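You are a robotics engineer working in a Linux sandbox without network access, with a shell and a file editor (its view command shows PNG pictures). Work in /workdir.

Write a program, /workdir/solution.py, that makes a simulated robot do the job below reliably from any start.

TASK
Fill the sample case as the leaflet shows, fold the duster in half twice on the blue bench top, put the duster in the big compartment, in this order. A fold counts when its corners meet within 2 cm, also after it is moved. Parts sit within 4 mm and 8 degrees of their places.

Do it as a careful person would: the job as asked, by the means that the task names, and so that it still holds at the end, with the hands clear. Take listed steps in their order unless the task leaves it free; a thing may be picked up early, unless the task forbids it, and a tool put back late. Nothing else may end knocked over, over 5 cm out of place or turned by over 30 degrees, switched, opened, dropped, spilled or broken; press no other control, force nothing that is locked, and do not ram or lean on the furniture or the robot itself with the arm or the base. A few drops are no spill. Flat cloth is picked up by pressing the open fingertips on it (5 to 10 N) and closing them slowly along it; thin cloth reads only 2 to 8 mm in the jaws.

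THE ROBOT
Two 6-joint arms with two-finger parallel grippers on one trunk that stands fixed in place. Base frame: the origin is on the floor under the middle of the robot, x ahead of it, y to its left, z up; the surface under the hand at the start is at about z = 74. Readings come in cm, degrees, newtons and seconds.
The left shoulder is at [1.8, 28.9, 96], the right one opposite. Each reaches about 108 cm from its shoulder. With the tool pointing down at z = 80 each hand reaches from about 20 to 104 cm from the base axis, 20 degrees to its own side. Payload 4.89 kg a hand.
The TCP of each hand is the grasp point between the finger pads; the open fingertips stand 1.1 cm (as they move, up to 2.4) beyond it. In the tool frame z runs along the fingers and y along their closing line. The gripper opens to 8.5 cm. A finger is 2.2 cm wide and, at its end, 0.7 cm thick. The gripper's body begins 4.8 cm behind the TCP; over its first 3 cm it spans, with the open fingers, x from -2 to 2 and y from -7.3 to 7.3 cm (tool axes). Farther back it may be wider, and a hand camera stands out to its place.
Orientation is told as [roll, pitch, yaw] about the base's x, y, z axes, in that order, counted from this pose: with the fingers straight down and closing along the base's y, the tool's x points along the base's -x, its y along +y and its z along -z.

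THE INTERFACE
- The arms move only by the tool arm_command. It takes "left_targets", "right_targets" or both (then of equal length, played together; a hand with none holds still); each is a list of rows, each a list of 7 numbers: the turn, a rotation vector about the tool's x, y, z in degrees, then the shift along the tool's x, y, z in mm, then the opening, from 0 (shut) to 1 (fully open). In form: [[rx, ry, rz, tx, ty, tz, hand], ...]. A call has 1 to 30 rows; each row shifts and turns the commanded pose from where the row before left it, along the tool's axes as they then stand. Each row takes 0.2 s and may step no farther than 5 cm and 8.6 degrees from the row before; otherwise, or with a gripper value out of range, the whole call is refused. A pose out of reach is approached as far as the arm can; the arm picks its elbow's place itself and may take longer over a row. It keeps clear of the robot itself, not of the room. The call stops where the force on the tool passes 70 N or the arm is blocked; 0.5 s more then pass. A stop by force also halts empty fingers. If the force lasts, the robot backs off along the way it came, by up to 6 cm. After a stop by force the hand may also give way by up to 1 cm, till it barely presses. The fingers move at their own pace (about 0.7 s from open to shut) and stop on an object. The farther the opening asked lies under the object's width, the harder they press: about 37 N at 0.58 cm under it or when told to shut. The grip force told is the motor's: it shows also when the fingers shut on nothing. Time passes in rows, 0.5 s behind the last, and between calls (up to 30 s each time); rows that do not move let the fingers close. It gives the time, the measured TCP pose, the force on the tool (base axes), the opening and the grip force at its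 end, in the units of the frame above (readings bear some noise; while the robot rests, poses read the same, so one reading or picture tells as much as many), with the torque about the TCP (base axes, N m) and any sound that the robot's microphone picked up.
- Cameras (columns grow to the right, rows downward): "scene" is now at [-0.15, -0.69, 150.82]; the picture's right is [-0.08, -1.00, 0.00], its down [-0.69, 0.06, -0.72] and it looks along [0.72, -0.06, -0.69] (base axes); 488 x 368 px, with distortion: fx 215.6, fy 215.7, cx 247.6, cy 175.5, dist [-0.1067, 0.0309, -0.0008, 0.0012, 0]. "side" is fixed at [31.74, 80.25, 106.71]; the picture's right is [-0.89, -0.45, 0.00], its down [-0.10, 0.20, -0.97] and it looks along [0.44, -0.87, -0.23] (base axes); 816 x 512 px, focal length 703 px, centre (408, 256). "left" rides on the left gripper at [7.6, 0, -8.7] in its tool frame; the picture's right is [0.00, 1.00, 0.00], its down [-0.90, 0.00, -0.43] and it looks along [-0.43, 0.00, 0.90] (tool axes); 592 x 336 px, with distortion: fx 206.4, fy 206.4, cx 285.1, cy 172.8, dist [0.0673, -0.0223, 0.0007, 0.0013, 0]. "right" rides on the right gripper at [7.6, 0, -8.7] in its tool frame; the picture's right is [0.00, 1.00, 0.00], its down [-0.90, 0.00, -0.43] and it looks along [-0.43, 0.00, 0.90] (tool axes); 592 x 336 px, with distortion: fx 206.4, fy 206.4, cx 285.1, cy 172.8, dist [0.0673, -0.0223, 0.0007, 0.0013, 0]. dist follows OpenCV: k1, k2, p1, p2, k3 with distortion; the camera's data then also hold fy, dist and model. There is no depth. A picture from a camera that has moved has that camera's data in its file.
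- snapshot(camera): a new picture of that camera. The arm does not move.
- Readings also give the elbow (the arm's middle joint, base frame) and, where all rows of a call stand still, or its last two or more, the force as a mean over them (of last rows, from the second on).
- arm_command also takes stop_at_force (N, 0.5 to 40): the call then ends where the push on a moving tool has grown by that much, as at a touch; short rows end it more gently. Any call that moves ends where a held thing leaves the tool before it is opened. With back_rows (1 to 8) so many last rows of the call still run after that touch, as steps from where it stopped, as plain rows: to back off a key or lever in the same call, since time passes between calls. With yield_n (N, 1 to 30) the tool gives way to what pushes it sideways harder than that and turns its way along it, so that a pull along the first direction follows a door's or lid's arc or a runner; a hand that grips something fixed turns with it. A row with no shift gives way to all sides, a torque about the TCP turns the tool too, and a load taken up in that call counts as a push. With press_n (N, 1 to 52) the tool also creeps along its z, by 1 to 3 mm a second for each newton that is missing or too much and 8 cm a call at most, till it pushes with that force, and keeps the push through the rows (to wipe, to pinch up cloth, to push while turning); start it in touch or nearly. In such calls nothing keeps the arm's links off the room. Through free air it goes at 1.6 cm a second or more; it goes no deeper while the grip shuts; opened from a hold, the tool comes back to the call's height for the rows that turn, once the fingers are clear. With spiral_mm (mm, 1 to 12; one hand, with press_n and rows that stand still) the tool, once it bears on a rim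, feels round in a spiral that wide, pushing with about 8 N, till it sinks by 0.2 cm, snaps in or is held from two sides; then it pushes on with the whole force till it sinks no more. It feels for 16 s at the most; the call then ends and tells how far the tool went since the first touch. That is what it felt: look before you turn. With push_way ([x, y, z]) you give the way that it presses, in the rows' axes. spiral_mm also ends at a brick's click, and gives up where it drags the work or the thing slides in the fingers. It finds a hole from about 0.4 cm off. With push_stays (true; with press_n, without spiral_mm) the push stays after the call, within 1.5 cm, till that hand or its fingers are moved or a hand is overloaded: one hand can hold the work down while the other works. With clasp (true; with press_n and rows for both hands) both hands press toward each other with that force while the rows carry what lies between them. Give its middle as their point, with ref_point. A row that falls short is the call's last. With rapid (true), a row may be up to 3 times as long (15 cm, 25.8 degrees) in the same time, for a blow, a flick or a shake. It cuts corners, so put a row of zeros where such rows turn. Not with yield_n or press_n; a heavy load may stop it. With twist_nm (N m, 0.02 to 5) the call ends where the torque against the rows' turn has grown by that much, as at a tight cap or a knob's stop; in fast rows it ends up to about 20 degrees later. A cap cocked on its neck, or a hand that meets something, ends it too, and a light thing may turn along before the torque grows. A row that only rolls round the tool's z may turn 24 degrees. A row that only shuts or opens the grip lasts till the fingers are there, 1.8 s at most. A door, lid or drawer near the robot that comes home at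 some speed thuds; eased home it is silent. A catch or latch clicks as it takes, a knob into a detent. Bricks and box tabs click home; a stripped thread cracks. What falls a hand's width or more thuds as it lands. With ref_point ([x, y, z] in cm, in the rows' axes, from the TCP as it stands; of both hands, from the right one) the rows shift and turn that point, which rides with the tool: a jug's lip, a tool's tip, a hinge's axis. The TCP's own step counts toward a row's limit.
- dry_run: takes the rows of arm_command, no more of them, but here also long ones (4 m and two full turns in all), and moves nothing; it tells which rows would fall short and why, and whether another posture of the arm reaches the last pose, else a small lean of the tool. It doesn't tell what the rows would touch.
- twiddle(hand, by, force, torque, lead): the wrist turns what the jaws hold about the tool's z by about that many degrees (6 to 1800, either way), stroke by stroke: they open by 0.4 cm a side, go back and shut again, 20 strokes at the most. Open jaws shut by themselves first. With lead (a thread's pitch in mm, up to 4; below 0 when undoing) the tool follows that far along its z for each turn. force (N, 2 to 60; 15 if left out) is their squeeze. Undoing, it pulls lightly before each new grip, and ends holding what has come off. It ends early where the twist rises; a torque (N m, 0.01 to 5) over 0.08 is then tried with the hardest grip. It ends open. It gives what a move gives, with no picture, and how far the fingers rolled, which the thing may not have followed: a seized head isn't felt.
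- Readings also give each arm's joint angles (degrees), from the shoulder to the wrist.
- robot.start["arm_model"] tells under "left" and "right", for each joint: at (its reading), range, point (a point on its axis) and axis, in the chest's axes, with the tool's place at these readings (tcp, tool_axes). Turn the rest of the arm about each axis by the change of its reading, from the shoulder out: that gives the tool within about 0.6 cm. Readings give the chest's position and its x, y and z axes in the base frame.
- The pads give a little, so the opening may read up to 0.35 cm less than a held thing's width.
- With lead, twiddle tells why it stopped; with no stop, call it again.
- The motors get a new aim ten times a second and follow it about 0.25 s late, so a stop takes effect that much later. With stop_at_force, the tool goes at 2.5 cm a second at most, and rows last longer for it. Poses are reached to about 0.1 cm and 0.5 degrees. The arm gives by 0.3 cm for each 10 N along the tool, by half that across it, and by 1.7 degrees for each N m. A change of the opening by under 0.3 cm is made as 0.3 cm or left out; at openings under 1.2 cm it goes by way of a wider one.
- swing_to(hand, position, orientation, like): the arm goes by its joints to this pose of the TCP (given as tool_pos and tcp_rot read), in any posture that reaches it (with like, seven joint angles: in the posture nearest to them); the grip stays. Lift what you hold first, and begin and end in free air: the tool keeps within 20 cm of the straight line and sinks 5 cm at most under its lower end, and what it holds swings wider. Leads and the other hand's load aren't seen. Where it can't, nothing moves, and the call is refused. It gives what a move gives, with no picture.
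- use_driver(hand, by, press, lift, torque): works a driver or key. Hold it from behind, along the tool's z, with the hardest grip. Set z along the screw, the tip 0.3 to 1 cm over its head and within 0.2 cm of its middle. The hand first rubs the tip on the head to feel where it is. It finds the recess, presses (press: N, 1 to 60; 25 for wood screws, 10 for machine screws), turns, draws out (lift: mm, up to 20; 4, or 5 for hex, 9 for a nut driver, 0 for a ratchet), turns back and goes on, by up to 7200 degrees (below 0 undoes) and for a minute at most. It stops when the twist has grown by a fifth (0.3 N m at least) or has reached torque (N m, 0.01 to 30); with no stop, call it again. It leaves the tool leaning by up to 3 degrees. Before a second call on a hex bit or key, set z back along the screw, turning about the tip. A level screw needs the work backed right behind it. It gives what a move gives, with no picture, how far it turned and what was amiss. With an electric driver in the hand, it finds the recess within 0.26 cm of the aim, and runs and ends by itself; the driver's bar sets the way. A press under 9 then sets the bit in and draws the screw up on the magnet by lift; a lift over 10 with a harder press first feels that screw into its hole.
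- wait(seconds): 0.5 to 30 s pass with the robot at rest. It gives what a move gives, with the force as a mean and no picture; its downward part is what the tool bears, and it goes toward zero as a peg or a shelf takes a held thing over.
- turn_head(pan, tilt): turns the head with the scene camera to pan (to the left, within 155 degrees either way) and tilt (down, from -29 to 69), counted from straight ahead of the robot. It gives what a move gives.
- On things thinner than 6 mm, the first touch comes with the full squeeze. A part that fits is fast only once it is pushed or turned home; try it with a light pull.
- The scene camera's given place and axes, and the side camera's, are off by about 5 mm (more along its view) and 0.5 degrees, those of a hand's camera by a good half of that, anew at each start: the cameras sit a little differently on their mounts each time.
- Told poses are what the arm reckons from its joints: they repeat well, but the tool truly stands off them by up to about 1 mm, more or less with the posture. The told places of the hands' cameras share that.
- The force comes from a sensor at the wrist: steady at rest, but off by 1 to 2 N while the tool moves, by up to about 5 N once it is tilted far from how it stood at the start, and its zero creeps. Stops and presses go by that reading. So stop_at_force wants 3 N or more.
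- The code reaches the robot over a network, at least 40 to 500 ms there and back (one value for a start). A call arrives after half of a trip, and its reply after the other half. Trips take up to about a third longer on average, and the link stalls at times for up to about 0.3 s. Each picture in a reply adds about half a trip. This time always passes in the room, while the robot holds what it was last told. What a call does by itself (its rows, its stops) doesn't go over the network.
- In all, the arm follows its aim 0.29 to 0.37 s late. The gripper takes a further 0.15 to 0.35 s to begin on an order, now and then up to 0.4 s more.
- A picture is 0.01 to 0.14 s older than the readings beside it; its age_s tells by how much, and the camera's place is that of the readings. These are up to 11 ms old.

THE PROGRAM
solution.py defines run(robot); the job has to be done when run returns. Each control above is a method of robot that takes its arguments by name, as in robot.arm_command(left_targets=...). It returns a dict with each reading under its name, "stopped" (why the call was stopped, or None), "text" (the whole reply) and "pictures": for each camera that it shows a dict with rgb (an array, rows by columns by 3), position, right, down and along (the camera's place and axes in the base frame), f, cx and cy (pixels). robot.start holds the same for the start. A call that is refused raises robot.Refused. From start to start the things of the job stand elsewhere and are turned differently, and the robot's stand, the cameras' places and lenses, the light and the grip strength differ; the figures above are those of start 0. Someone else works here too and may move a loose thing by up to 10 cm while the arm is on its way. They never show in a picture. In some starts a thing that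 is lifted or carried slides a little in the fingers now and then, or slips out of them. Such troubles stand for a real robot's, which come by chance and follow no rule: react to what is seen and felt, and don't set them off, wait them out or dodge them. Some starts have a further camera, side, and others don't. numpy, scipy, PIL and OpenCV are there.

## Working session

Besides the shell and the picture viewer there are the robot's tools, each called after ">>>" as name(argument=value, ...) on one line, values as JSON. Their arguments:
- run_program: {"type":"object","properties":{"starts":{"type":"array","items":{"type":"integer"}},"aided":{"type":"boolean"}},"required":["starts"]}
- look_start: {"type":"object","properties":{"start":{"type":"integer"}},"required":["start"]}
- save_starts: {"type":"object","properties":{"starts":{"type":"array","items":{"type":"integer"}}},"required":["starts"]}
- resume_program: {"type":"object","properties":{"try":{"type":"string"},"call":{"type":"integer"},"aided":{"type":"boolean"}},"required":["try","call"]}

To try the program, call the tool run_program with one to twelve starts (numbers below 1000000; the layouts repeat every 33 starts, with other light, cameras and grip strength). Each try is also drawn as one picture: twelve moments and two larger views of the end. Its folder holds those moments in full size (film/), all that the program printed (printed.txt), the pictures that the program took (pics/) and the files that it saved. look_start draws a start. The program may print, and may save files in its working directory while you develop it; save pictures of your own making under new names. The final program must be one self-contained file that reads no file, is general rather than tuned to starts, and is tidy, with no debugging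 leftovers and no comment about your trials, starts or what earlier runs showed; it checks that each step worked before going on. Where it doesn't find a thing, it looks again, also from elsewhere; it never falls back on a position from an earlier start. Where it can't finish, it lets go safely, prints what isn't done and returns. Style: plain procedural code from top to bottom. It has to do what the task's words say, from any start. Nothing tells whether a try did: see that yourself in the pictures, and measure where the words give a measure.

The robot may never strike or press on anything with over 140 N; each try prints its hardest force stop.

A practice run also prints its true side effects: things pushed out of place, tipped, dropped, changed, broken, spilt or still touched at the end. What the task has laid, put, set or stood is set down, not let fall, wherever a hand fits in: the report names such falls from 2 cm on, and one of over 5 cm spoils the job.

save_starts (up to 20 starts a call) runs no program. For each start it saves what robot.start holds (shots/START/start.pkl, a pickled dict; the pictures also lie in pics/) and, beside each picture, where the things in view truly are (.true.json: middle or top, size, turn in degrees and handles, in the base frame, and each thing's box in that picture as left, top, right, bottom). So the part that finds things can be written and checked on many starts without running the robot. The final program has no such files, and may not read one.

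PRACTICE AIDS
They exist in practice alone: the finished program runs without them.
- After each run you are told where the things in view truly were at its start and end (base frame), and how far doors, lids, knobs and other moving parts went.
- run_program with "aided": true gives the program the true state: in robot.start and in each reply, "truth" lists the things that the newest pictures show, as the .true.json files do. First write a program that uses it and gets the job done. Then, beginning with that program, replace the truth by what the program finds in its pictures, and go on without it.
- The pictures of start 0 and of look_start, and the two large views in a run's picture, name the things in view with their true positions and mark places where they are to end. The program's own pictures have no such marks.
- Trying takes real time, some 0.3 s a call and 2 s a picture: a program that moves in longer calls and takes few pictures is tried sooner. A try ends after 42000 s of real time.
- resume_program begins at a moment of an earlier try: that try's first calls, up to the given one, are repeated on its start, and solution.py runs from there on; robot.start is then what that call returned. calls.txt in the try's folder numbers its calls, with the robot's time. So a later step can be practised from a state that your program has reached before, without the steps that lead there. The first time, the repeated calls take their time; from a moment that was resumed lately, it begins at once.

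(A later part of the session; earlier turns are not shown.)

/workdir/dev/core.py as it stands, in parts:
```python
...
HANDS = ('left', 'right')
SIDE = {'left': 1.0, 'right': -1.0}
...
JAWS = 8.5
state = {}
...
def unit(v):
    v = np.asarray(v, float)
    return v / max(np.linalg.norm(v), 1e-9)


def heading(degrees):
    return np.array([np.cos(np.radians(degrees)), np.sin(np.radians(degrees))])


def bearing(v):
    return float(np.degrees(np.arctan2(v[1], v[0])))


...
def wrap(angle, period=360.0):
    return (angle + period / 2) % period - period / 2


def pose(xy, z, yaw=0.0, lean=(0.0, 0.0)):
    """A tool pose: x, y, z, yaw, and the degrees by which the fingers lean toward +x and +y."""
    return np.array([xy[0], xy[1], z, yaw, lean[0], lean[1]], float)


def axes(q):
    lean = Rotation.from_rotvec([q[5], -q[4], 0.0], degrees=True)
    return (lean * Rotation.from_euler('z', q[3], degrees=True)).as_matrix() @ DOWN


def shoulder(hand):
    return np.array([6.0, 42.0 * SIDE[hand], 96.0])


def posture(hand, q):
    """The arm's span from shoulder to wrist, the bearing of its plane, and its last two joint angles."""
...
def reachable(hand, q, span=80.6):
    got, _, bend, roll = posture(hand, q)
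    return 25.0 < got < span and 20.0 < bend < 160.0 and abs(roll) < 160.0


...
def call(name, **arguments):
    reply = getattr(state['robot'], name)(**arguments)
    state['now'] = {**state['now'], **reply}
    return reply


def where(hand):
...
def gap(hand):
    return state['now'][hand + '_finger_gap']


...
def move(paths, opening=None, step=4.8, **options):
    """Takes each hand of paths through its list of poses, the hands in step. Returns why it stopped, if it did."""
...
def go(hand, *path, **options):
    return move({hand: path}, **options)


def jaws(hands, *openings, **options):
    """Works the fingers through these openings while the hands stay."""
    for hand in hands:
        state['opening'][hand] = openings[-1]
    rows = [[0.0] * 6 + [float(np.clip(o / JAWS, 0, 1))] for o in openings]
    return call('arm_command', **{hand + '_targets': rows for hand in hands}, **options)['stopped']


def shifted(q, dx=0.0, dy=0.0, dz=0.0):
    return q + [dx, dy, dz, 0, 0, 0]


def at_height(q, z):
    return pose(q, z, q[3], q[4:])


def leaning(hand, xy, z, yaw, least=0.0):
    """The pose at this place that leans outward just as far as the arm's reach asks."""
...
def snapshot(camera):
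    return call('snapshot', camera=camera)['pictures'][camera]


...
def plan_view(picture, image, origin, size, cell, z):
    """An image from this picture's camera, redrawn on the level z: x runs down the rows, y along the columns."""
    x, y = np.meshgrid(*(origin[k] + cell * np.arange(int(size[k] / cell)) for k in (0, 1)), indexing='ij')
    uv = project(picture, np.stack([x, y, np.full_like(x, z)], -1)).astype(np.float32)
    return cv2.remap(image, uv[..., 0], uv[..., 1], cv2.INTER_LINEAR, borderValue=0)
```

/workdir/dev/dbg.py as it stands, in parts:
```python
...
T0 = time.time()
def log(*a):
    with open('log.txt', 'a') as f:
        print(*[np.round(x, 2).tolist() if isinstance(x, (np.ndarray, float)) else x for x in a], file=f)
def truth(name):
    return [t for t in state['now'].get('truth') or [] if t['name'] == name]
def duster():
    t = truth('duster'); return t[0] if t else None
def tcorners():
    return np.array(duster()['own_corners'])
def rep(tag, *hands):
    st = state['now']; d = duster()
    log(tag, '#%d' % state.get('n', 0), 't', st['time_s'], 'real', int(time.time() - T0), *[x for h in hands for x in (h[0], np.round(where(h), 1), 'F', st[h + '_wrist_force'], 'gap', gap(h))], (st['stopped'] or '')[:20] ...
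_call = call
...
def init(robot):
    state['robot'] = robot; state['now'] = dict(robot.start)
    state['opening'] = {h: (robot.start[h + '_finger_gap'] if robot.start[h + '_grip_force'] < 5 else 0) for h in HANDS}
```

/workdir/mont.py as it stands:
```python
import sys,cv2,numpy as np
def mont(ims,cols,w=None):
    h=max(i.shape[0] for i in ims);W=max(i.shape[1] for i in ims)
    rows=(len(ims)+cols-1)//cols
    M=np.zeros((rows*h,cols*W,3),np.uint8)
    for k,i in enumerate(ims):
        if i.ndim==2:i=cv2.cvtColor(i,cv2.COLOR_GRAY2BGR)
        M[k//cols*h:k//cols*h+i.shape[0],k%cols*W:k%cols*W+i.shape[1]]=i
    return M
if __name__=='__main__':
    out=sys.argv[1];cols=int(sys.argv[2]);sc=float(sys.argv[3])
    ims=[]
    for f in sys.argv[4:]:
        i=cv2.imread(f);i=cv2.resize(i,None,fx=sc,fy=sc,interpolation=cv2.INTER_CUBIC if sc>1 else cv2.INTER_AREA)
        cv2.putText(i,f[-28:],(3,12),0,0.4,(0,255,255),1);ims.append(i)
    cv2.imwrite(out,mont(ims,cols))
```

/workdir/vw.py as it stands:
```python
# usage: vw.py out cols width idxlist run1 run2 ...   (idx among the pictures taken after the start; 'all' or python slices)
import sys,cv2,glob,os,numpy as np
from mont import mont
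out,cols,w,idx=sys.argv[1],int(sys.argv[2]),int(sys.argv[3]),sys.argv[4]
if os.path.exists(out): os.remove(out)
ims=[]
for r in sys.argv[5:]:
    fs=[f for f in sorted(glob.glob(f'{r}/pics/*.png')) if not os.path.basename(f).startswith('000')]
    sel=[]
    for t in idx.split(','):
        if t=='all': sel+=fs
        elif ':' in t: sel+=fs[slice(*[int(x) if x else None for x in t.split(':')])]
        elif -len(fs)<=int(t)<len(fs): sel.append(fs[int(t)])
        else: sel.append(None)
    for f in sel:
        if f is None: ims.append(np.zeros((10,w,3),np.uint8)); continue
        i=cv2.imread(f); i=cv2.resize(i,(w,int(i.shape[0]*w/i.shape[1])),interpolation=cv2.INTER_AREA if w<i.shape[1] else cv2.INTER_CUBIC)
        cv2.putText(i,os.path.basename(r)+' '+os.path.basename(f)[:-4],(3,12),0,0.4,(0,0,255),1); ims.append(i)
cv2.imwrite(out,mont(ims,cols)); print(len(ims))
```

```bash
cd /workdir; cat > dev/cl0.py <<'E'

BENCH = 74.0
L = 28.0

def cloth_mask(rgb):
    f = rgb.astype(np.float32)
    return ((np.minimum(f[..., 0], f[..., 1]) - f[..., 2]) > 0.3 * f[..., 0] + 8).astype(np.uint8) * 255

def pinch_pose(hand, xy, inward, z=BENCH):
    """Closing line across the inward direction if the arm's reach allows."""
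    outward = unit(np.asarray(xy[:2]) - shoulder(hand)[:2])
    best = None
    for turn in sorted(range(-90, 91, 5), key=abs):
        for flip in (0, 180):
            yaw = bearing(inward) + turn + flip
            way = heading(yaw) * np.sign(heading(yaw) @ outward)
            for lean in range(0, 41, 5):
                s, c = np.sin(np.radians(lean)), np.cos(np.radians(lean))
                back = 2.3 * s - 1.1 * c * min(1, lean / 10)
                q = pose(xy - way * back, z + 2.4 * c + 1.0 * s, yaw, way * lean)
                cam = -axes(q)[2, 0] * 7.6 - 0
                if reachable(hand, q) and reachable(hand, shifted(q, dz=5)):
                    cost = abs(turn) / 45 + lean / 25 + (3 if axes(q)[2, 0] < -0.3 else 0) + abs(posture(hand, q)[3]) / 400
                    if best is None or cost < best[0]:
                        best = cost, q
                    break
    return None if best is None else best[1]

def pinch(hand, q, opening=3.5, force=7, n=5):
    p = where(hand)
    go(hand, *([at_height(p, 84)] if p[2] < 83 else []), shifted(q, dz=6), shifted(q, dz=0.3), opening=opening)
    way = axes(q).T @ [0, 0, -1.0]
    jaws([hand], opening, *np.linspace(opening, 0, n), 0, press_n=force, push_way=[float(v) for v in way])
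    rep('pinch', hand)
    return gap(hand) > 0.1

def overview(hand, xy, z=104, yaw=0):
    p = where(hand)
    go(hand, *([at_height(p, 84)] if p[2] < 83 else []), leaning(hand, xy, z, yaw), opening=JAWS)
    pic = snapshot(hand); rep('view', hand)
    return pic

def park(hand):
    p = where(hand)
    go(hand, *([at_height(p, 86)] if p[2] < 85 else []), pose((55, 35 * SIDE[hand] + state['yc'] * 0.7), 100, 0))
E
cat > dev/e4.py <<'E'

def boundary_dist(pic, pts):
    m = plan_view(pic, cloth_mask(pic['rgb']), (50, -50), (70, 130), 0.2, 74.4) > 127
    d = cv2.distanceTransform(m.astype(np.uint8), cv2.DIST_L2, 5) * 0.2
    out=[]
    for p in pts:
        i,j=int((p[0]-50)/0.2),int((p[1]+50)/0.2)
        yy,xx=np.mgrid[-15:16,-15:16]; disc=(yy**2+xx**2<=225)
        w=m[max(i-15,0):i+16,max(j-15,0):j+16]
        fill=(w*disc).sum()/disc.sum() if w.shape==disc.shape else 1
        c=unit([(w*disc*yy).sum(),(w*disc*xx).sum()]) if w.shape==disc.shape else np.array([1.,0])
        out.append((fill,c))
    return out

def spread(inw, xf, yc):
    a, b = where('left'), where('right')
    d = min(np.linalg.norm(a[:2] - b[:2]), 24)
    def hold(h, x, half, z):
        yaw = -90 * SIDE[h] + inw[h]
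        return pose((x, yc + half * SIDE[h]), z, yaw, (15, -15 * SIDE[h]))
    move({h: [shifted(where(h), dz=8), hold(h, xf + 6, d / 2, 108)] for h in HANDS}); rep('lifted', *HANDS)
    move({h: [hold(h, xf + 6, 21, 108)] for h in HANDS}, step=1.0, stop_at_force=3); rep('stretched', *HANDS)
    half = (where('left')[1] - where('right')[1]) / 2 - 0.4
    log('half', half)
    snapshot('scene'); snapshot('left')
    move({h: [hold(h, xf + 6, half, 103), hold(h, xf + 22, half, 86), hold(h, xf + 33, half, 77.3)] for h in HANDS}, step=3); rep('laid', *HANDS)
    jaws(HANDS, 3.5)
    move({h: [shifted(where(h), dz=8, dy=3 * SIDE[h])] for h in HANDS})
    park('right')
    return overview('left', (xf + 20, yc))

def run(robot):
    init(robot)
    case = truth('sample case')[0]; xf = truth('blue bench top')[0]['top'][0] - 38
    a = np.radians(case['yaw']); yin = case['centre'][1] + abs(14.5 * np.sin(a)) + abs(16.5 * np.cos(a)) + 4
    yc = state['yc'] = max(yin + 18, 5)
    c = tcorners()[:, :2]; cen = np.array(duster()['centre'])[:2]
    u = unit(cen - c[2])
    q = pinch_pose('left', c[2] + 2.2 * u, u)
    pinch('left', q)
    inw = {'left': 0 if heading(q[3]) @ u > 0 else 180}
    yaw = -110 + inw['left']
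    go('left', shifted(q, dz=18), pose((xf + 10, yc - 16), 119, yaw), pose((xf + 10, yc - 16), 113, yaw))
    go('left', pose((xf + 18, yc + 8), 88, yaw), pose((xf + 22, yc + 22), 78, yaw), step=3); rep('kite', 'left')
    pic = overview('right', (xf + 16, yc - 8), 100)
    c = tcorners()[:, :2]; bd = boundary_dist(pic, c); log(bd)
    k = 1 if bd[1][0] < bd[3][0] else 3
    u = bd[k][1]
    q = pinch_pose('right', c[k] + 2.2 * u, u)
    pinch('right', q); inw['right'] = 0 if heading(q[3]) @ u > 0 else 180
    for it in range(3):
        pic = spread(inw, xf, yc)
        if duster()['lies_open'] > 0.95 or it == 2: break
        c = tcorners()[:, :2]; bd = boundary_dist(pic, c); log(bd)
        k = min(range(4), key=lambda k: bd[k][0] + bd[(k + 1) % 4][0] + 0.004 * (c[k, 0] + c[(k + 1) % 4, 0]))
        pair = sorted([k, (k + 1) % 4], key=lambda i: -c[i, 1])
        for h, i in zip(HANDS, pair):
            u = bd[i][1]; q = pinch_pose(h, c[i] + 2.2 * u, u)
            pinch(h, q); inw[h] = 0 if heading(q[3]) @ u > 0 else 180
E
cat dev/core.py dev/dbg.py dev/cl0.py dev/e4.py > solution.py
```

```text
(no output)
```

>>> run_program(starts=[20,16,7,18], aided=true)

```text
start 20: the program ran to its end; ended at 149 s after 47 calls; force stops 0; side effects: none; picture: runs/006_start20/film.png
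truly, at the start (base frame, cm): sample case middle [80.4, -29.0, 75.1], turned -89.0 degrees; neon sample middle [88.8, -74.4, 74.8], turned -93.0 degrees; neon sample middle [66.7, -76.5, 74.8], turned -91.0 degrees; neon sample middle [77.1, -62.3, 74.8], turned 44.0 degrees; neon sample middle [68.5, -63.1, 74.8], turned 54.0 degrees; neon sample middle [66.8, -47.3, 74.8], turned -72.0 degrees; neon sample middle [85.5, -66.6, 74.8], turned 23.0 degrees; neon sample middle [76.7, -54.7, 74.8], turned -86.0 degrees; neon sample middle [62.2, -61.8, 74.8], turned 1.0 degrees; remote middle [95.6, -52.9, 74.8], turned -114.0 degrees; battery pack middle [99.0, -61.4, 75.1], turned 155.0 degrees; duster middle [76.4, 4.1, 75.7], its own corners [[69.4, 11.2, 75.6], [75.1, 6.9, 74.1], [87.8, 3.4, 74.6], [71.8, 8.8, 76.1]], 21% lying open; blue bench top top [94.0, -20.0, 74.0], turned -90.0 degrees; big compartment top [74.3, -25.1, 74.5], turned -89.0 degrees
truly, at the end (base frame, cm): sample case middle [80.4, -29.0, 75.1], turned -89.0 degrees; neon sample middle [88.8, -74.4, 74.8], turned -93.0 degrees; neon sample middle [66.7, -76.5, 74.8], turned -91.0 degrees; neon sample middle [77.1, -62.3, 74.8], turned 44.0 degrees; neon sample middle [68.5, -63.1, 74.8], turned 54.0 degrees; neon sample middle [66.8, -47.3, 74.8], turned -72.0 degrees; neon sample middle [85.5, -66.6, 74.8], turned 23.0 degrees; neon sample middle [76.7, -54.7, 74.8], turned -86.0 degrees; neon sample middle [62.2, -61.8, 74.8], turned 1.0 degrees; remote middle [95.6, -52.9, 74.8], turned -114.0 degrees; battery pack middle [99.0, -61.4, 75.1], turned 155.0 degrees; duster middle [74.1, 26.5, 75.1], its own corners [[79.0, 22.3, 74.1], [56.9, 28.3, 72.9], [71.9, 25.6, 74.1],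 [91.7, 27.5, 74.2]], 47% lying open; blue bench top top [94.0, -20.0, 74.0], turned -90.0 degrees; big compartment top [74.3, -25.1, 74.5], turned -89.0 degrees

start 16: the program ran to its end; ended at 133 s after 46 calls; force stops 0; side effects: none; picture: runs/006_start16/film.png
truly, at the start (base frame, cm): sample case middle [82.3, -21.3, 75.1], turned 87.0 degrees; neon sample middle [80.1, -47.1, 74.8], turned -72.0 degrees; neon sample middle [65.8, -50.7, 74.8], turned -97.0 degrees; neon sample middle [95.7, -53.1, 74.8], turned 79.0 degrees; neon sample middle [79.6, -53.6, 74.8], turned -59.0 degrees; neon sample middle [78.7, -60.6, 74.8], turned 93.0 degrees; neon sample middle [96.3, -62.5, 74.8], turned 142.0 degrees; neon sample middle [84.9, -40.9, 74.8], turned -108.0 degrees; neon sample middle [70.6, -42.5, 74.8], turned -71.0 degrees; remote middle [97.2, -44.3, 74.8], turned -87.0 degrees; battery pack middle [65.8, -60.6, 75.1], turned -128.0 degrees; duster middle [79.3, 15.8, 75.9], its own corners [[72.5, 21.6, 76.4], [78.9, 19.2, 74.1], [88.8, 15.8, 74.1], [75.2, 18.8, 77.0]], 20% lying open; blue bench top top [94.0, -10.0, 74.0], turned -90.0 degrees; big compartment top [88.1, -25.6, 74.5], turned 87.0 degrees
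truly, at the end (base frame, cm): sample case middle [82.3, -21.3, 75.1], turned 87.0 degrees; neon sample middle [80.1, -47.1, 74.8], turned -72.0 degrees; neon sample middle [65.8, -50.7, 74.8], turned -97.0 degrees; neon sample middle [95.7, -53.1, 74.8], turned 79.0 degrees; neon sample middle [79.6, -53.6, 74.8], turned -59.0 degrees; neon sample middle [78.7, -60.6, 74.8], turned 93.0 degrees; neon sample middle [96.3, -62.5, 74.8], turned 142.0 degrees; neon sample middle [84.9, -40.9, 74.8], turned -108.0 degrees; neon sample middle [70.6, -42.5, 74.8], turned -71.0 degrees; remote middle [97.2, -44.3, 74.8], turned -87.0 degrees; battery pack middle [65.8, -60.6, 75.1], turned -128.0 degrees; duster middle [80.2, 16.1, 74.3], its own corners [[67.7, 0.1, 74.1], [87.7, 3.3, 74.3], [90.9, 32.0, 74.7], [65.6, 29.6, 74.1]], 84% lying open; blue bench top top [94.0, -10.0, 74.0], turned -90.0 degrees; big compartment top [88.1, -25.6, 74.5], turned 87.0 degrees

start 7: the program ran to its end; ended at 152 s after 47 calls; force stops 0; side effects: none; picture: runs/006_start7/film.png
truly, at the start (base frame, cm): sample case middle [80.0, -8.9, 75.1], turned 107.0 degrees; neon sample middle [96.4, -42.1, 74.8], turned -30.0 degrees; neon sample middle [62.4, -32.9, 74.8], turned 162.0 degrees; neon sample middle [88.6, -55.9, 74.8], turned 107.0 degrees; neon sample middle [70.6, -40.1, 74.8], turned -109.0 degrees; neon sample middle [79.6, -45.7, 74.8], turned -98.0 degrees; neon sample middle [89.6, -41.1, 74.8], turned -164.0 degrees; neon sample middle [78.7, -52.9, 74.8], turned 11.0 degrees; neon sample middle [68.1, -55.3, 74.8], turned -171.0 degrees; remote middle [81.8, -35.6, 74.8], turned -4.0 degrees; battery pack middle [69.9, -46.4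, 75.1], turned -44.0 degrees; duster middle [81.5, 26.0, 75.7], its own corners [[75.8, 35.0, 76.0], [80.5, 27.7, 74.1], [90.8, 21.4, 74.7], [82.2, 34.7, 74.1]], 24% lying open; blue bench top top [94.0, 0.0, 74.0], turned -90.0 degrees; big compartment top [86.9, -11.0, 74.5], turned 107.0 degrees
truly, at the end (base frame, cm): sample case middle [80.0, -8.9, 75.1], turned 107.0 degrees; neon sample middle [96.4, -42.1, 74.8], turned -30.0 degrees; neon sample middle [62.4, -32.9, 74.8], turned 162.0 degrees; neon sample middle [88.6, -55.9, 74.8], turned 107.0 degrees; neon sample middle [70.6, -40.1, 74.8], turned -109.0 degrees; neon sample middle [79.6, -45.7, 74.8], turned -98.0 degrees; neon sample middle [89.6, -41.1, 74.8], turned -164.0 degrees; neon sample middle [78.7, -52.9, 74.8], turned 11.0 degrees; neon sample middle [68.1, -55.3, 74.8], turned -171.0 degrees; remote middle [81.8, -35.6, 74.8], turned -4.0 degrees; battery pack middle [69.9, -46.4, 75.1], turned -44.0 degrees; duster middle [75.2, 16.4, 75.2], its own corners [[89.6, 9.3, 75.4], [65.0, 13.5, 74.1], [80.9, 17.5, 74.1], [69.7, 10.9, 74.1]], 33% lying open; blue bench top top [94.0, 0.0, 74.0], turned -90.0 degrees; big compartment top [86.9, -11.0, 74.5], turned 107.0 degrees

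start 18: the program ran to its end; ended at 131 s after 47 calls; force stops 0; side effects: none; picture: runs/006_start18/film.png
truly, at the start (base frame, cm): sample case middle [80.9, -7.4, 75.1], turned -93.0 degrees; neon sample middle [80.9, -34.5, 74.8], turned -97.0 degrees; neon sample middle [69.0, -33.2, 74.8], turned 55.0 degrees; neon sample middle [65.9, -27.6, 74.8], turned -93.0 degrees; neon sample middle [78.3, -31.0, 74.8], turned 94.0 degrees; neon sample middle [73.8, -46.2, 74.8], turned -62.0 degrees; neon sample middle [73.6, -40.3, 74.8], turned -81.0 degrees; neon sample middle [83.5, -38.9, 74.8], turned 90.0 degrees; neon sample middle [63.9, -40.5, 74.8], turned 68.0 degrees; remote middle [104.7, -37.0, 74.8], turned -145.0 degrees; battery pack middle [88.8, -31.2, 75.1], turned -161.0 degrees; duster middle [81.7, 28.1, 76.2], its own corners [[76.3, 36.5, 76.5], [82.4, 32.1, 74.1], [92.0, 23.4, 74.1], [79.5, 34.5, 77.9]], 21% lying open; blue bench top top [94.0, 5.0, 74.0], turned -90.0 degrees; big compartment top [75.1, -3.1, 74.5], turned -93.0 degrees
truly, at the end (base frame, cm): sample case middle [80.9, -7.4, 75.1], turned -93.0 degrees; neon sample middle [80.9, -34.5, 74.8], turned -97.0 degrees; neon sample middle [69.0, -33.2, 74.8], turned 55.0 degrees; neon sample middle [65.9, -27.6, 74.8], turned -93.0 degrees; neon sample middle [78.3, -31.0, 74.8], turned 94.0 degrees; neon sample middle [73.8, -46.2, 74.8], turned -62.0 degrees; neon sample middle [73.6, -40.3, 74.8], turned -81.0 degrees; neon sample middle [83.5, -38.9, 74.8], turned 90.0 degrees; neon sample middle [63.9, -40.5, 74.8], turned 68.0 degrees; remote middle [104.7, -37.0, 74.8], turned -145.0 degrees; battery pack middle [88.8, -31.2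, 75.1], turned -161.0 degrees; duster middle [81.6, 28.8, 74.7], its own corners [[88.2, 42.4, 74.1], [92.4, 16.9, 74.2], [71.3, 13.7, 74.6], [68.2, 41.2, 75.6]], 68% lying open; blue bench top top [94.0, 5.0, 74.0], turned -90.0 degrees; big compartment top [75.1, -3.1, 74.5], turned -93.0 degrees
```

```bash
cd /workdir; python3 vw.py tmp/a.png 7 280 0,1,3,4,6,7,9 runs/006_start{20,16,7,18}; for s in 16 18; do grep -v "^\[" runs/006_start$s/log.txt | sed 's/, /,/g' | cut -c1-300; done; grep -h "half\|stopped:" runs/006_start{20,7}/log.txt
```

```text
28
pinch #2 t 10.9 real 121 l [86.7,15.8,76.7,-0.2,0.1,-0.2] F [0.9,-0.2,6.7] gap 0.33  ([[72.6,21.6,76.4],[78.9,19.2,74.1],[89.3,15.9,74.8],[75.5,19.1,77.3]],0.2,79.4)
kite #4 t 19.0 real 239 l [78.0,37.9,77.8,70.0,-0.3,-0.3] F [0.7,0.1,-0.2] gap 0.27  ([[73.3,5.0,74.9],[75.9,16.7,74.1],[78.5,40.3,74.8],[74.2,26.9,74.1]],0.34,77.4)
view #6 t 22.5 real 289 r [72.0,8.0,99.9,-0.1,-0.0,-0.1] F [-0.3,-0.4,-0.3] gap 8.52  ([[73.4,5.0,74.9],[75.9,16.8,74.1],[78.5,40.3,74.8],[74.2,27.0,74.1]],0.34,77.4)
pinch #8 t 32.3 real 472 r [73.8,17.3,76.8,-11.8,0.3,0.4] F [1.4,-0.8,7.1] gap 0.36  ([[72.6,7.1,75.8],[76.1,17.4,74.1],[78.5,40.3,74.9],[74.1,26.9,74.1]],0.3,76.7)
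lifted #9 t 35.8 real 520 l [61.9,26.4,107.9,89.9,15.0,-14.9] F [0.5,0.0,-1.0] gap 0.27 r [62.0,5.7,107.7,-90.4,14.5,14.7] F [1.0,0.2,-0.5] gap 0.27  ([[56.4,9.0,96.2],[56.9,8.9,94.8],[62.3,28.3,104.8],[60.1,13.4,92.3]],0.18,107.7)
   stopped: stopped in row 4 (right hand): the force on the tool changed by as much as was asked; the commanded pose now lies on the row's line,as far along as t
stretched #10 t 37.9 real 548 l [61.9,29.1,107.9,89.9,15.0,-14.9] F [0.7,-1.2,-0.7] gap 0.27 r [62.0,3.2,107.8,-90.2,14.9,14.6] F [0.7,1.1,-0.4] gap 0.27 stopped in row 4 (ri ([[60.1,8.3,95.0],[60.6,5.7,94.0],[62.3,30.8,104.8],[59.7,13.1,93.6]],0.16,107.7)
half 12.54
laid #13 t 41.9 real 608 l [89.0,28.6,77.4,89.9,14.9,-14.9] F [0.1,-0.5,-0.1] gap 0.27 r [89.0,3.6,77.4,-89.7,15.0,15.1] F [0.1,0.2,1.0] gap 0.27  ([[78.8,8.4,74.1],[76.2,6.6,74.1],[89.3,30.5,74.6],[75.5,14.0,74.7]],0.33,77.8)
view #18 t 51.0 real 661 l [76.0,16.0,103.9,0.3,0.3,0.1] F [0.7,0.5,-0.4] gap 8.52  ([[77.7,9.0,74.1],[75.2,7.5,74.1],[88.6,32.5,74.1],[75.0,14.8,74.6]],0.37,77.5)
pinch #20 t 57.5 real 710 l [88.9,30.4,76.6,-81.5,0.3,0.0] F [0.8,-0.2,6.6] gap 0.27  ([[77.7,9.0,74.1],[75.0,8.1,74.1],[88.3,33.2,74.6],[75.2,15.6,74.8]],0.35,77.5)
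pinch #22 t 68.3 real 854 r [77.1,8.6,76.6,27.5,0.1,0.2] F [0.5,-1.0,6.8] gap 0.0  ([[77.7,9.9,74.0],[74.9,10.1,74.1],[88.3,33.2,74.6],[75.1,15.7,74.2]],0.33,77.7)
lifted #23 t 71.2 real 890 l [62.2,28.0,107.8,-90.1,14.5,-14.9] F [1.1,-0.3,-1.0] gap 0.27 r [62.1,4.1,107.7,90.0,15.0,14.7] F [0.8,0.4,0.1] gap 0.0  ([[66.6,19.8,74.1],[62.4,26.3,81.4],[62.5,30.2,105.0],[61.2,29.9,86.4]],0.09,107.0)
stretched #24 t 75.6 real 937 l [62.0,37.0,108.0,-90.1,14.9,-14.9] F [1.0,-0.2,-1.2] gap 0.27 r [61.9,-4.9,108.0,89.9,15.0,15.2] F [0.4,0.3,0.1] gap 0.0  ([[67.2,27.3,74.1],[63.9,37.5,81.9],[62.4,39.3,105.3],[63.3,40.8,87.0]],0.1,107.3)
half 20.58
laid #27 t 79.6 real 992 l [89.1,36.6,77.4,-89.8,15.1,-15.1] F [0.3,-0.3,-0.3] gap 0.27 r [89.0,-4.6,77.2,89.9,14.9,14.8] F [0.6,0.5,0.6] gap 0.0  ([[67.3,27.8,74.1],[65.2,38.5,74.1],[89.4,38.8,74.7],[69.2,39.5,74.2]],0.31,76.9)
view #32 t 88.7 real 1044 l [76.0,16.1,103.9,0.1,0.0,0.0] F [0.7,0.4,-1.1] gap 8.52  ([[67.3,27.8,74.1],[65.2,38.5,74.1],[90.4,38.7,74.1],[69.2,39.5,74.2]],0.32,76.9)
pinch #34 t 99.8 real 1176 l [89.6,36.7,76.6,67.1,0.0,-0.2] F [-0.6,0.3,7.1] gap 0.75  ([[67.3,27.8,74.1],[66.3,39.2,74.1],[90.3,39.1,75.1],[70.4,40.0,74.3]],0.32,76.8)
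pinch #36 t 112.0 real 1466 r [66.2,36.2,76.6,-74.4,-9.4,34.0] F [-1.6,-0.7,7.0] gap 0.21  ([[66.7,27.6,74.1],[65.6,39.1,74.7],[90.5,38.9,74.5],[69.2,40.2,74.4]],0.3,77.1)
lifted #37 t 117.5 real 1604 l [62.1,27.6,107.8,89.9,14.6,-14.9] F [0.7,-0.1,-0.8] gap 0.27 r [62.0,4.4,107.8,90.1,14.9,14.7] F [1.0,0.4,-0.2] gap 0.21  ([[62.7,1.6,84.0],[62.6,4.2,104.4],[62.6,29.3,105.2],[59.5,7.2,104.2]],0.21,107.2)
   stopped: stopped in row 4 (right hand): the force on the tool changed by as much as was asked; the commanded pose now lies on the row's line,as far along as t
stretched #38 t 119.7 real 1653 l [62.1,30.3,107.8,89.9,14.6,-14.9] F [0.6,-0.7,-0.8] gap 0.27 r [62.0,1.8,107.9,90.0,14.9,14.8] F [0.7,1.0,0.3] gap 0.21 stopped in row 4 (ri ([[62.3,1.1,82.5],[62.6,2.6,104.3],[62.6,32.0,105.3],[69.9,29.1,82.2]],0.13,107.3)
half 13.84
laid #41 t 123.7 real 1737 l [89.2,29.9,77.5,90.3,15.3,-14.7] F [-0.1,-0.5,-0.9] gap 0.27 r [89.1,2.3,77.4,90.0,15.2,15.2] F [0.5,0.4,0.0] gap 0.21  ([[67.7,0.1,74.1],[88.8,2.9,74.2],[89.7,31.6,74.9],[65.6,29.6,74.1]],0.78,76.9)
view #46 t 132.7 real 1801 l [76.0,16.2,104.0,-0.1,-0.0,-0.1] F [1.1,0.4,-0.7] gap 8.49  ([[67.7,0.1,74.1],[87.7,3.3,74.3],[90.9,32.0,74.7],[65.6,29.6,74.1]],0.84,75.5)
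pinch #2 t 6.5 real 53 l [90.0,24.3,76.5,-24.7,0.4,-0.1] F [0.6,-1.1,6.9] gap 0.24  ([[77.8,37.5,77.8],[82.5,32.2,74.1],[91.8,23.5,75.5],[81.0,35.2,77.9]],0.2,79.9)
kite #4 t 15.4 real 188 l [78.1,51.9,78.1,70.1,0.2,-0.1] F [0.0,-0.7,0.4] gap 0.2  ([[69.6,16.3,74.3],[75.0,26.1,74.4],[78.8,53.7,77.0],[69.5,35.0,74.1]],0.37,78.1)
view #6 t 19.0 real 249 r [72.0,21.9,100.0,-0.1,8.6,8.5] F [-0.2,1.1,-0.2] gap 8.52  ([[69.6,16.4,74.3],[75.0,26.2,74.4],[78.8,53.8,76.9],[69.5,35.1,74.1]],0.38,78.1)
pinch #8 t 29.4 real 402 r [71.4,35.2,77.0,195.0,34.3,9.6] F [0.7,1.9,6.9] gap 0.24  ([[68.3,17.8,74.2],[75.5,26.9,74.7],[78.8,53.7,76.9],[70.3,35.1,74.0]],0.36,77.6)
lifted #10 t 38.7 real 558 l [62.0,38.9,107.8,89.7,14.8,-14.7] F [-0.2,-0.8,-1.7] gap 0.2 r [62.2,21.0,107.7,-89.9,14.8,14.8] F [0.6,2.1,-0.7] gap 0.2  ([[59.3,29.9,92.8],[57.7,21.1,104.1],[62.5,40.2,106.0],[59.2,28.6,87.2]],0.13,109.5)
   stopped: stopped in row 2 (left hand): the force on the tool changed by as much as was asked; the commanded pose now lies on the row's line,as far along as th
stretched #11 t 40.2 real 589 l [62.0,39.6,107.9,89.6,14.8,-14.8] F [-0.4,-1.9,-1.4] gap 0.2 r [62.0,20.2,107.7,-89.9,14.8,14.9] F [0.9,2.5,-0.8] gap 0.2 stopped in row 2 (le ([[58.1,28.3,93.6],[57.6,20.7,104.4],[62.5,41.0,106.1],[59.1,26.1,87.1]],0.14,109.6)
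half 9.32
laid #14 t 44.7 real 659 l [87.0,39.3,79.2,90.1,15.3,-15.2] F [-0.9,-1.1,-1.3] gap 0.2 r [85.0,20.4,80.3,-90.3,15.0,15.0] F [0.5,1.8,-0.8] gap 0.2  ([[74.0,30.0,74.5],[79.7,21.6,79.2],[87.4,40.6,77.3],[69.5,27.5,74.1]],0.32,82.6)
view #19 t 54.3 real 714 l [76.0,30.0,104.0,0.1,-0.2,0.2] F [0.1,-0.2,-0.5] gap 8.52  ([[73.6,30.4,74.4],[82.9,15.1,75.0],[88.1,40.4,74.1],[69.4,27.7,74.1]],0.43,78.6)
pinch #21 t 60.8 real 761 l [88.8,38.2,76.6,-74.8,0.1,-0.2] F [-1.1,-0.4,5.7] gap 0.36  ([[75.1,32.2,74.4],[82.6,15.5,75.0],[88.2,40.1,75.1],[70.4,29.9,74.1]],0.43,77.7)
pinch #23 t 73.4 real 936 r [85.2,16.2,76.8,-130.9,13.3,15.2] F [-0.3,1.9,6.6] gap 0.28  ([[75.1,31.7,74.4],[82.7,15.8,74.6],[88.2,40.1,75.1],[70.5,30.0,74.1]],0.43,77.1)
lifted #24 t 77.0 real 990 l [62.0,41.0,107.7,-89.7,14.8,-15.1] F [-0.6,-0.2,-1.0] gap 0.36 r [62.2,18.8,107.4,-90.4,14.9,14.9] F [-0.3,1.0,-1.2] gap 0.24  ([[63.0,17.4,81.4],[61.9,16.6,103.4],[62.1,42.6,105.5],[58.9,42.2,87.1]],0.16,107.8)
   stopped: stopped in row 2 (right hand): the force on the tool changed by as much as was asked; the commanded pose now lies on the row's line,as far along as t
stretched #25 t 78.7 real 1010 l [62.0,42.1,107.8,-89.7,14.8,-15.1] F [-0.3,-0.6,-1.5] gap 0.36 r [62.2,17.8,107.5,-90.3,14.9,14.9] F [0.4,1.4,-0.4] gap 0.24 stopped in row 2 (ri ([[65.2,20.2,81.5],[61.6,16.3,103.2],[62.1,43.5,105.4],[59.5,43.5,87.3]],0.15,107.9)
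half 11.78
laid #28 t 83.5 real 1080 l [89.0,41.7,77.4,-90.3,15.1,-14.8] F [-1.1,-0.3,-1.4] gap 0.36 r [86.7,18.2,79.0,-89.8,15.0,15.0] F [1.2,1.8,-0.8] gap 0.24  ([[66.9,17.2,74.1],[86.3,16.6,74.7],[89.3,43.2,75.2],[73.1,42.9,74.5]],0.6,78.1)
view #33 t 93.4 real 1147 l [76.0,30.0,104.0,0.0,-0.1,-0.2] F [0.3,-0.1,-0.6] gap 8.52  ([[66.9,17.2,74.1],[86.4,15.3,74.1],[89.0,43.1,74.1],[73.1,42.8,74.5]],0.62,77.3)
pinch #35 t 99.9 real 1224 l [68.2,19.0,76.5,55.7,0.2,0.2] F [0.5,0.1,7.8] gap 0.24  ([[67.0,17.3,75.2],[86.5,15.3,74.1],[89.0,43.2,74.1],[73.0,42.6,74.6]],0.6,77.3)
pinch #37 t 108.3 real 1410 r [87.2,17.3,76.7,-112.4,11.3,27.9] F [-2.5,1.6,6.2] gap 0.32  ([[67.0,17.3,75.2],[86.6,15.2,74.5],[89.0,43.2,74.1],[73.0,42.5,74.6]],0.6,77.4)
lifted #38 t 114.2 real 1561 l [62.1,39.6,107.6,-89.4,14.7,-15.0] F [-0.6,-0.7,-1.3] gap 0.24 r [61.9,20.5,107.5,-90.2,14.8,14.9] F [1.7,0.9,-1.0] gap 0.32  ([[62.5,41.2,105.7],[62.7,18.0,106.0],[62.1,22.6,83.0],[61.9,37.0,81.6]],0.15,107.1)
   stopped: stopped in row 4 (right hand): the force on the tool changed by as much as was asked; the commanded pose now lies on the row's line,as far along as t
stretched #39 t 116.5 real 1616 l [62.1,42.1,107.7,-89.9,14.6,-15.3] F [-0.4,-1.5,-1.3] gap 0.24 r [61.9,17.9,107.6,-90.2,15.3,15.0] F [1.1,2.8,-0.5] gap 0.32 stopped in row 4 (ri ([[62.5,43.7,105.8],[62.7,15.4,106.1],[63.6,20.0,83.3],[62.3,37.6,81.8]],0.13,107.2)
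half 11.68
laid #42 t 121.2 real 1732 l [89.0,41.8,77.4,-90.0,15.1,-14.9] F [-1.0,-1.5,-1.0] gap 0.24 r [86.8,18.1,78.9,-89.8,15.0,14.9] F [0.2,2.2,-1.2] gap 0.32  ([[89.5,43.4,75.6],[87.6,15.6,77.5],[71.4,13.7,74.8],[68.3,41.2,75.5]],0.62,78.6)
view #47 t 130.8 real 1814 l [76.0,30.0,104.0,0.2,0.0,0.0] F [0.0,-0.6,-0.6] gap 8.52  ([[88.2,42.4,74.1],[92.4,16.9,74.2],[71.3,13.7,74.6],[68.2,41.2,75.6]],0.68,77.8)
   stopped: stopped in row 2 (right hand): the force on the tool changed by as much as was asked; the commanded pose now lies on the row's line, as far along as t
half 12.02
   stopped: stopped in row 5 (left hand): the held thing left the tool; the commanded pose is now the measured one
half 20.58
half 20.65
   stopped: stopped in row 5 (right hand): the force on the tool changed by as much as was asked; the commanded pose now lies on the row's line, as far along as t
half 13.57
   stopped: stopped in row 2 (right hand): the force on the tool changed by as much as was asked; the commanded pose now lies on the row's line, as far along as t
half 12.18
   stopped: stopped in row 5 (left hand): the held thing left the tool; the commanded pose is now the measured one
half 20.62
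```

View /workdir/tmp/a.png

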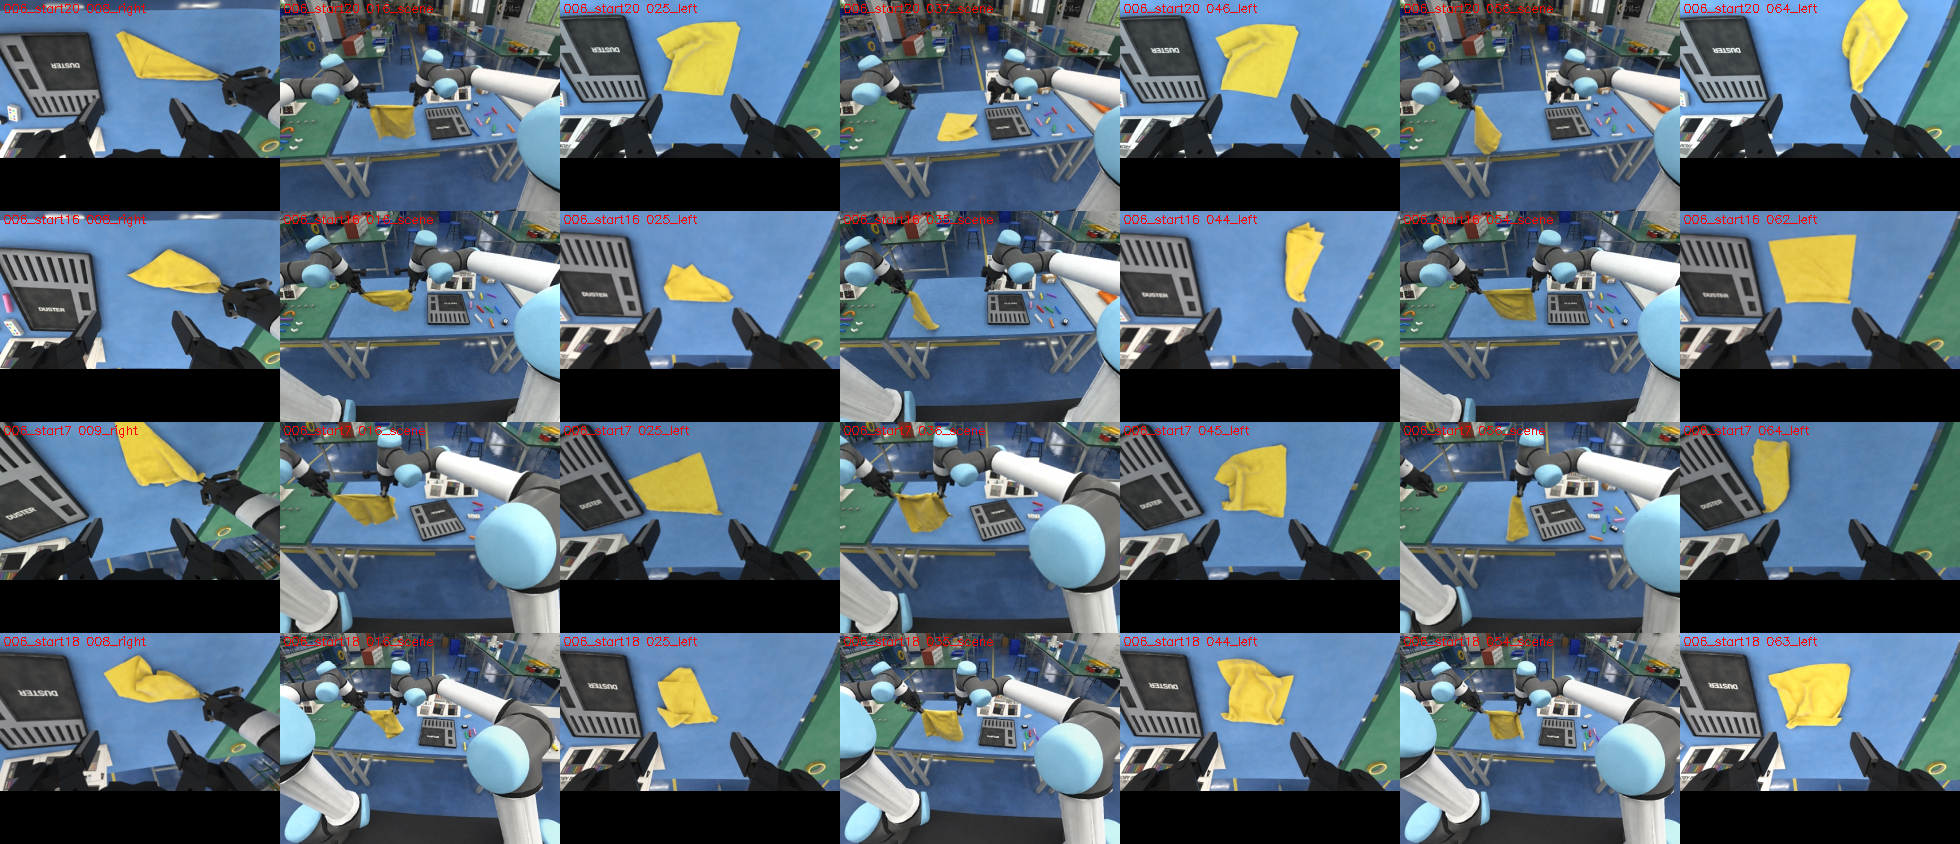

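```bash
cd /workdir; grep -h pinch runs/006_start{20,7}/log.txt | sed 's/, /,/g' | cut -c1-220; cat > dev/e5.py <<'E'

def corner_dir(pic, p, rad=3.0):
    m = plan_view(pic, cloth_mask(pic['rgb']), (p[0]-rad, p[1]-rad), (2*rad+.05, 2*rad+.05), 0.1, 74.3) > 127
    n=m.shape[0]; yy,xx=np.mgrid[:n,:n]-rad*10; disc=yy**2+xx**2<=100*rad*rad
    return unit([(m*disc*yy).sum(),(m*disc*xx).sum()]), (m*disc).sum()/disc.sum()

def rel(tag):
    q=where('left'); log(tag, 'gap', gap('left'), 'rel', np.round(tcorners()-q[:3],1), 'tip in tool', np.round(axes(q).T@(tcorners()[K]-q[:3]),1), 'real', int(time.time()-T0))

def run(robot):
    global K
    init(robot)
    s=int(os.getcwd().split('start')[-1])
    opening,inside={3:(4,1.5),4:(3,1.0),5:(4,1.0),12:(3.5,2.5),20:(4,1.5),18:(3,1.0),7:(4,1.0),21:(3,1.5)}[s]
    cen = np.array(duster()['centre'])[:2]
    pic=overview('left',cen,92)
    c=tcorners()[:,:2]
    K=min(range(4),key=lambda k:corner_dir(pic,c[k])[1])
    u,fill=corner_dir(pic,c[K]); log('corner',K,fill,opening,inside)
    yaw=wrap(bearing(u)-90,180)
    q=pose(c[K]+u*inside,76.4,yaw)
    pinch('left',q,opening); rel('pinched'); snapshot('left')
    look=pose((50,8),94,45,heading(45)*85)
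    move({'left':[shifted(q,dz=15),pose((68,30),120,0)],'right':[where('right'),look]})
    call('wait',seconds=0.5); rel('hang'); snapshot('right')
    for lean,yaw in (((60,0),0),((60,0),90)):
        go('left',pose((68,30),120,yaw,lean)); call('wait',seconds=0.5); rel('lean %s %s'%(lean,yaw)); snapshot('right')
E
cat dev/core.py dev/dbg.py dev/cl0.py dev/e5.py > solution.py
```

```text
pinch #2 t 6.4 real 54 l [85.6,3.5,76.5,-3.5,0.2,-0.3] F [0.7,-1.5,6.7] gap 0.28  ([[69.4,11.2,75.5],[75.1,6.8,74.1],[87.9,3.4,75.1],[71.9,8.9,76.0]],0.2,79.4)
pinch #8 t 31.2 real 441 r [71.7,4.0,76.7,-25.4,0.3,0.6] F [1.9,2.1,7.3] gap 0.24  ([[64.0,-7.3,74.1],[70.5,7.3,74.0],[78.5,31.5,76.7],[70.1,4.9,75.6]],0.36,76.7)
pinch #20 t 68.1 real 765 l [90.4,-4.9,76.7,-42.0,11.1,-10.3] F [-0.4,1.2,7.0] gap 0.8  ([[70.2,-6.3,74.3],[66.9,21.4,74.1],[95.0,19.7,74.2],[92.0,-5.5,74.1]],0.81,78.0)
pinch #22 t 74.1 real 835 r [70.2,-4.7,81.7,79.9,0.0,0.0] F [0.0,0.0,0.2] gap 0.0  ([[70.2,-6.3,74.3],[67.0,21.4,74.1],[95.0,19.7,74.2],[92.0,-5.5,74.1]],0.81,78.0)
pinch #35 t 117.9 real 1022 l [89.9,-5.3,76.7,-15.3,14.5,-4.2] F [0.6,0.5,7.0] gap 0.28  ([[69.6,-7.1,74.3],[68.6,21.2,74.1],[96.6,16.4,74.2],[91.8,-5.9,74.1]],0.79,77.8)
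pinch #37 t 124.2 real 1115 r [68.2,-7.5,83.2,67.7,-0.1,-0.1] F [-0.1,0.0,-0.1] gap 0.0  ([[69.6,-7.1,74.3],[68.6,21.2,74.1],[96.6,16.4,74.2],[91.8,-5.9,74.1]],0.79,77.8)
pinch #2 t 11.2 real 132 l [88.8,22.4,76.6,-26.2,0.3,0.2] F [1.2,0.0,6.0] gap 0.24  ([[75.8,35.0,75.9],[80.5,27.7,74.1],[90.8,21.4,75.4],[82.2,34.7,74.1]],0.24,79.0)
pinch #8 t 34.5 real 475 r [73.6,31.9,76.8,-96.1,3.1,30.0] F [-0.6,0.7,6.8] gap 0.2  ([[61.7,21.7,74.1],[73.6,29.6,74.1],[78.7,55.8,76.6],[75.5,42.0,74.1]],0.37,77.8)
pinch #20 t 67.1 real 757 l [91.4,42.7,76.4,74.3,0.0,0.0] F [-0.6,0.3,7.2] gap 0.24  ([[76.9,6.4,74.1],[79.6,20.9,74.1],[91.9,44.5,74.7],[67.3,34.0,74.1]],0.69,76.3)
pinch #22 t 77.0 real 865 r [68.8,33.0,76.7,179.9,30.4,0.3] F [0.7,1.0,8.3] gap 0.2  ([[74.9,7.4,74.1],[79.3,21.0,74.1],[91.9,44.5,74.7],[67.5,33.6,74.1]],0.63,76.5)
pinch #35 t 115.5 real 1336 l [67.4,40.3,76.6,-35.1,-0.1,-0.1] F [1.1,0.0,6.8] gap 0.15  ([[73.9,16.6,74.2],[65.6,42.6,74.1],[92.3,46.6,74.1],[87.4,18.1,74.1]],0.68,78.2)
pinch #37 t 123.4 real 1484 r [75.6,19.2,76.6,106.1,-3.1,9.7] F [-0.9,-0.2,6.7] gap 0.24  ([[76.0,17.3,74.2],[65.6,42.6,74.1],[92.3,46.6,74.1],[87.4,18.1,74.1]],0.66,78.1)
```

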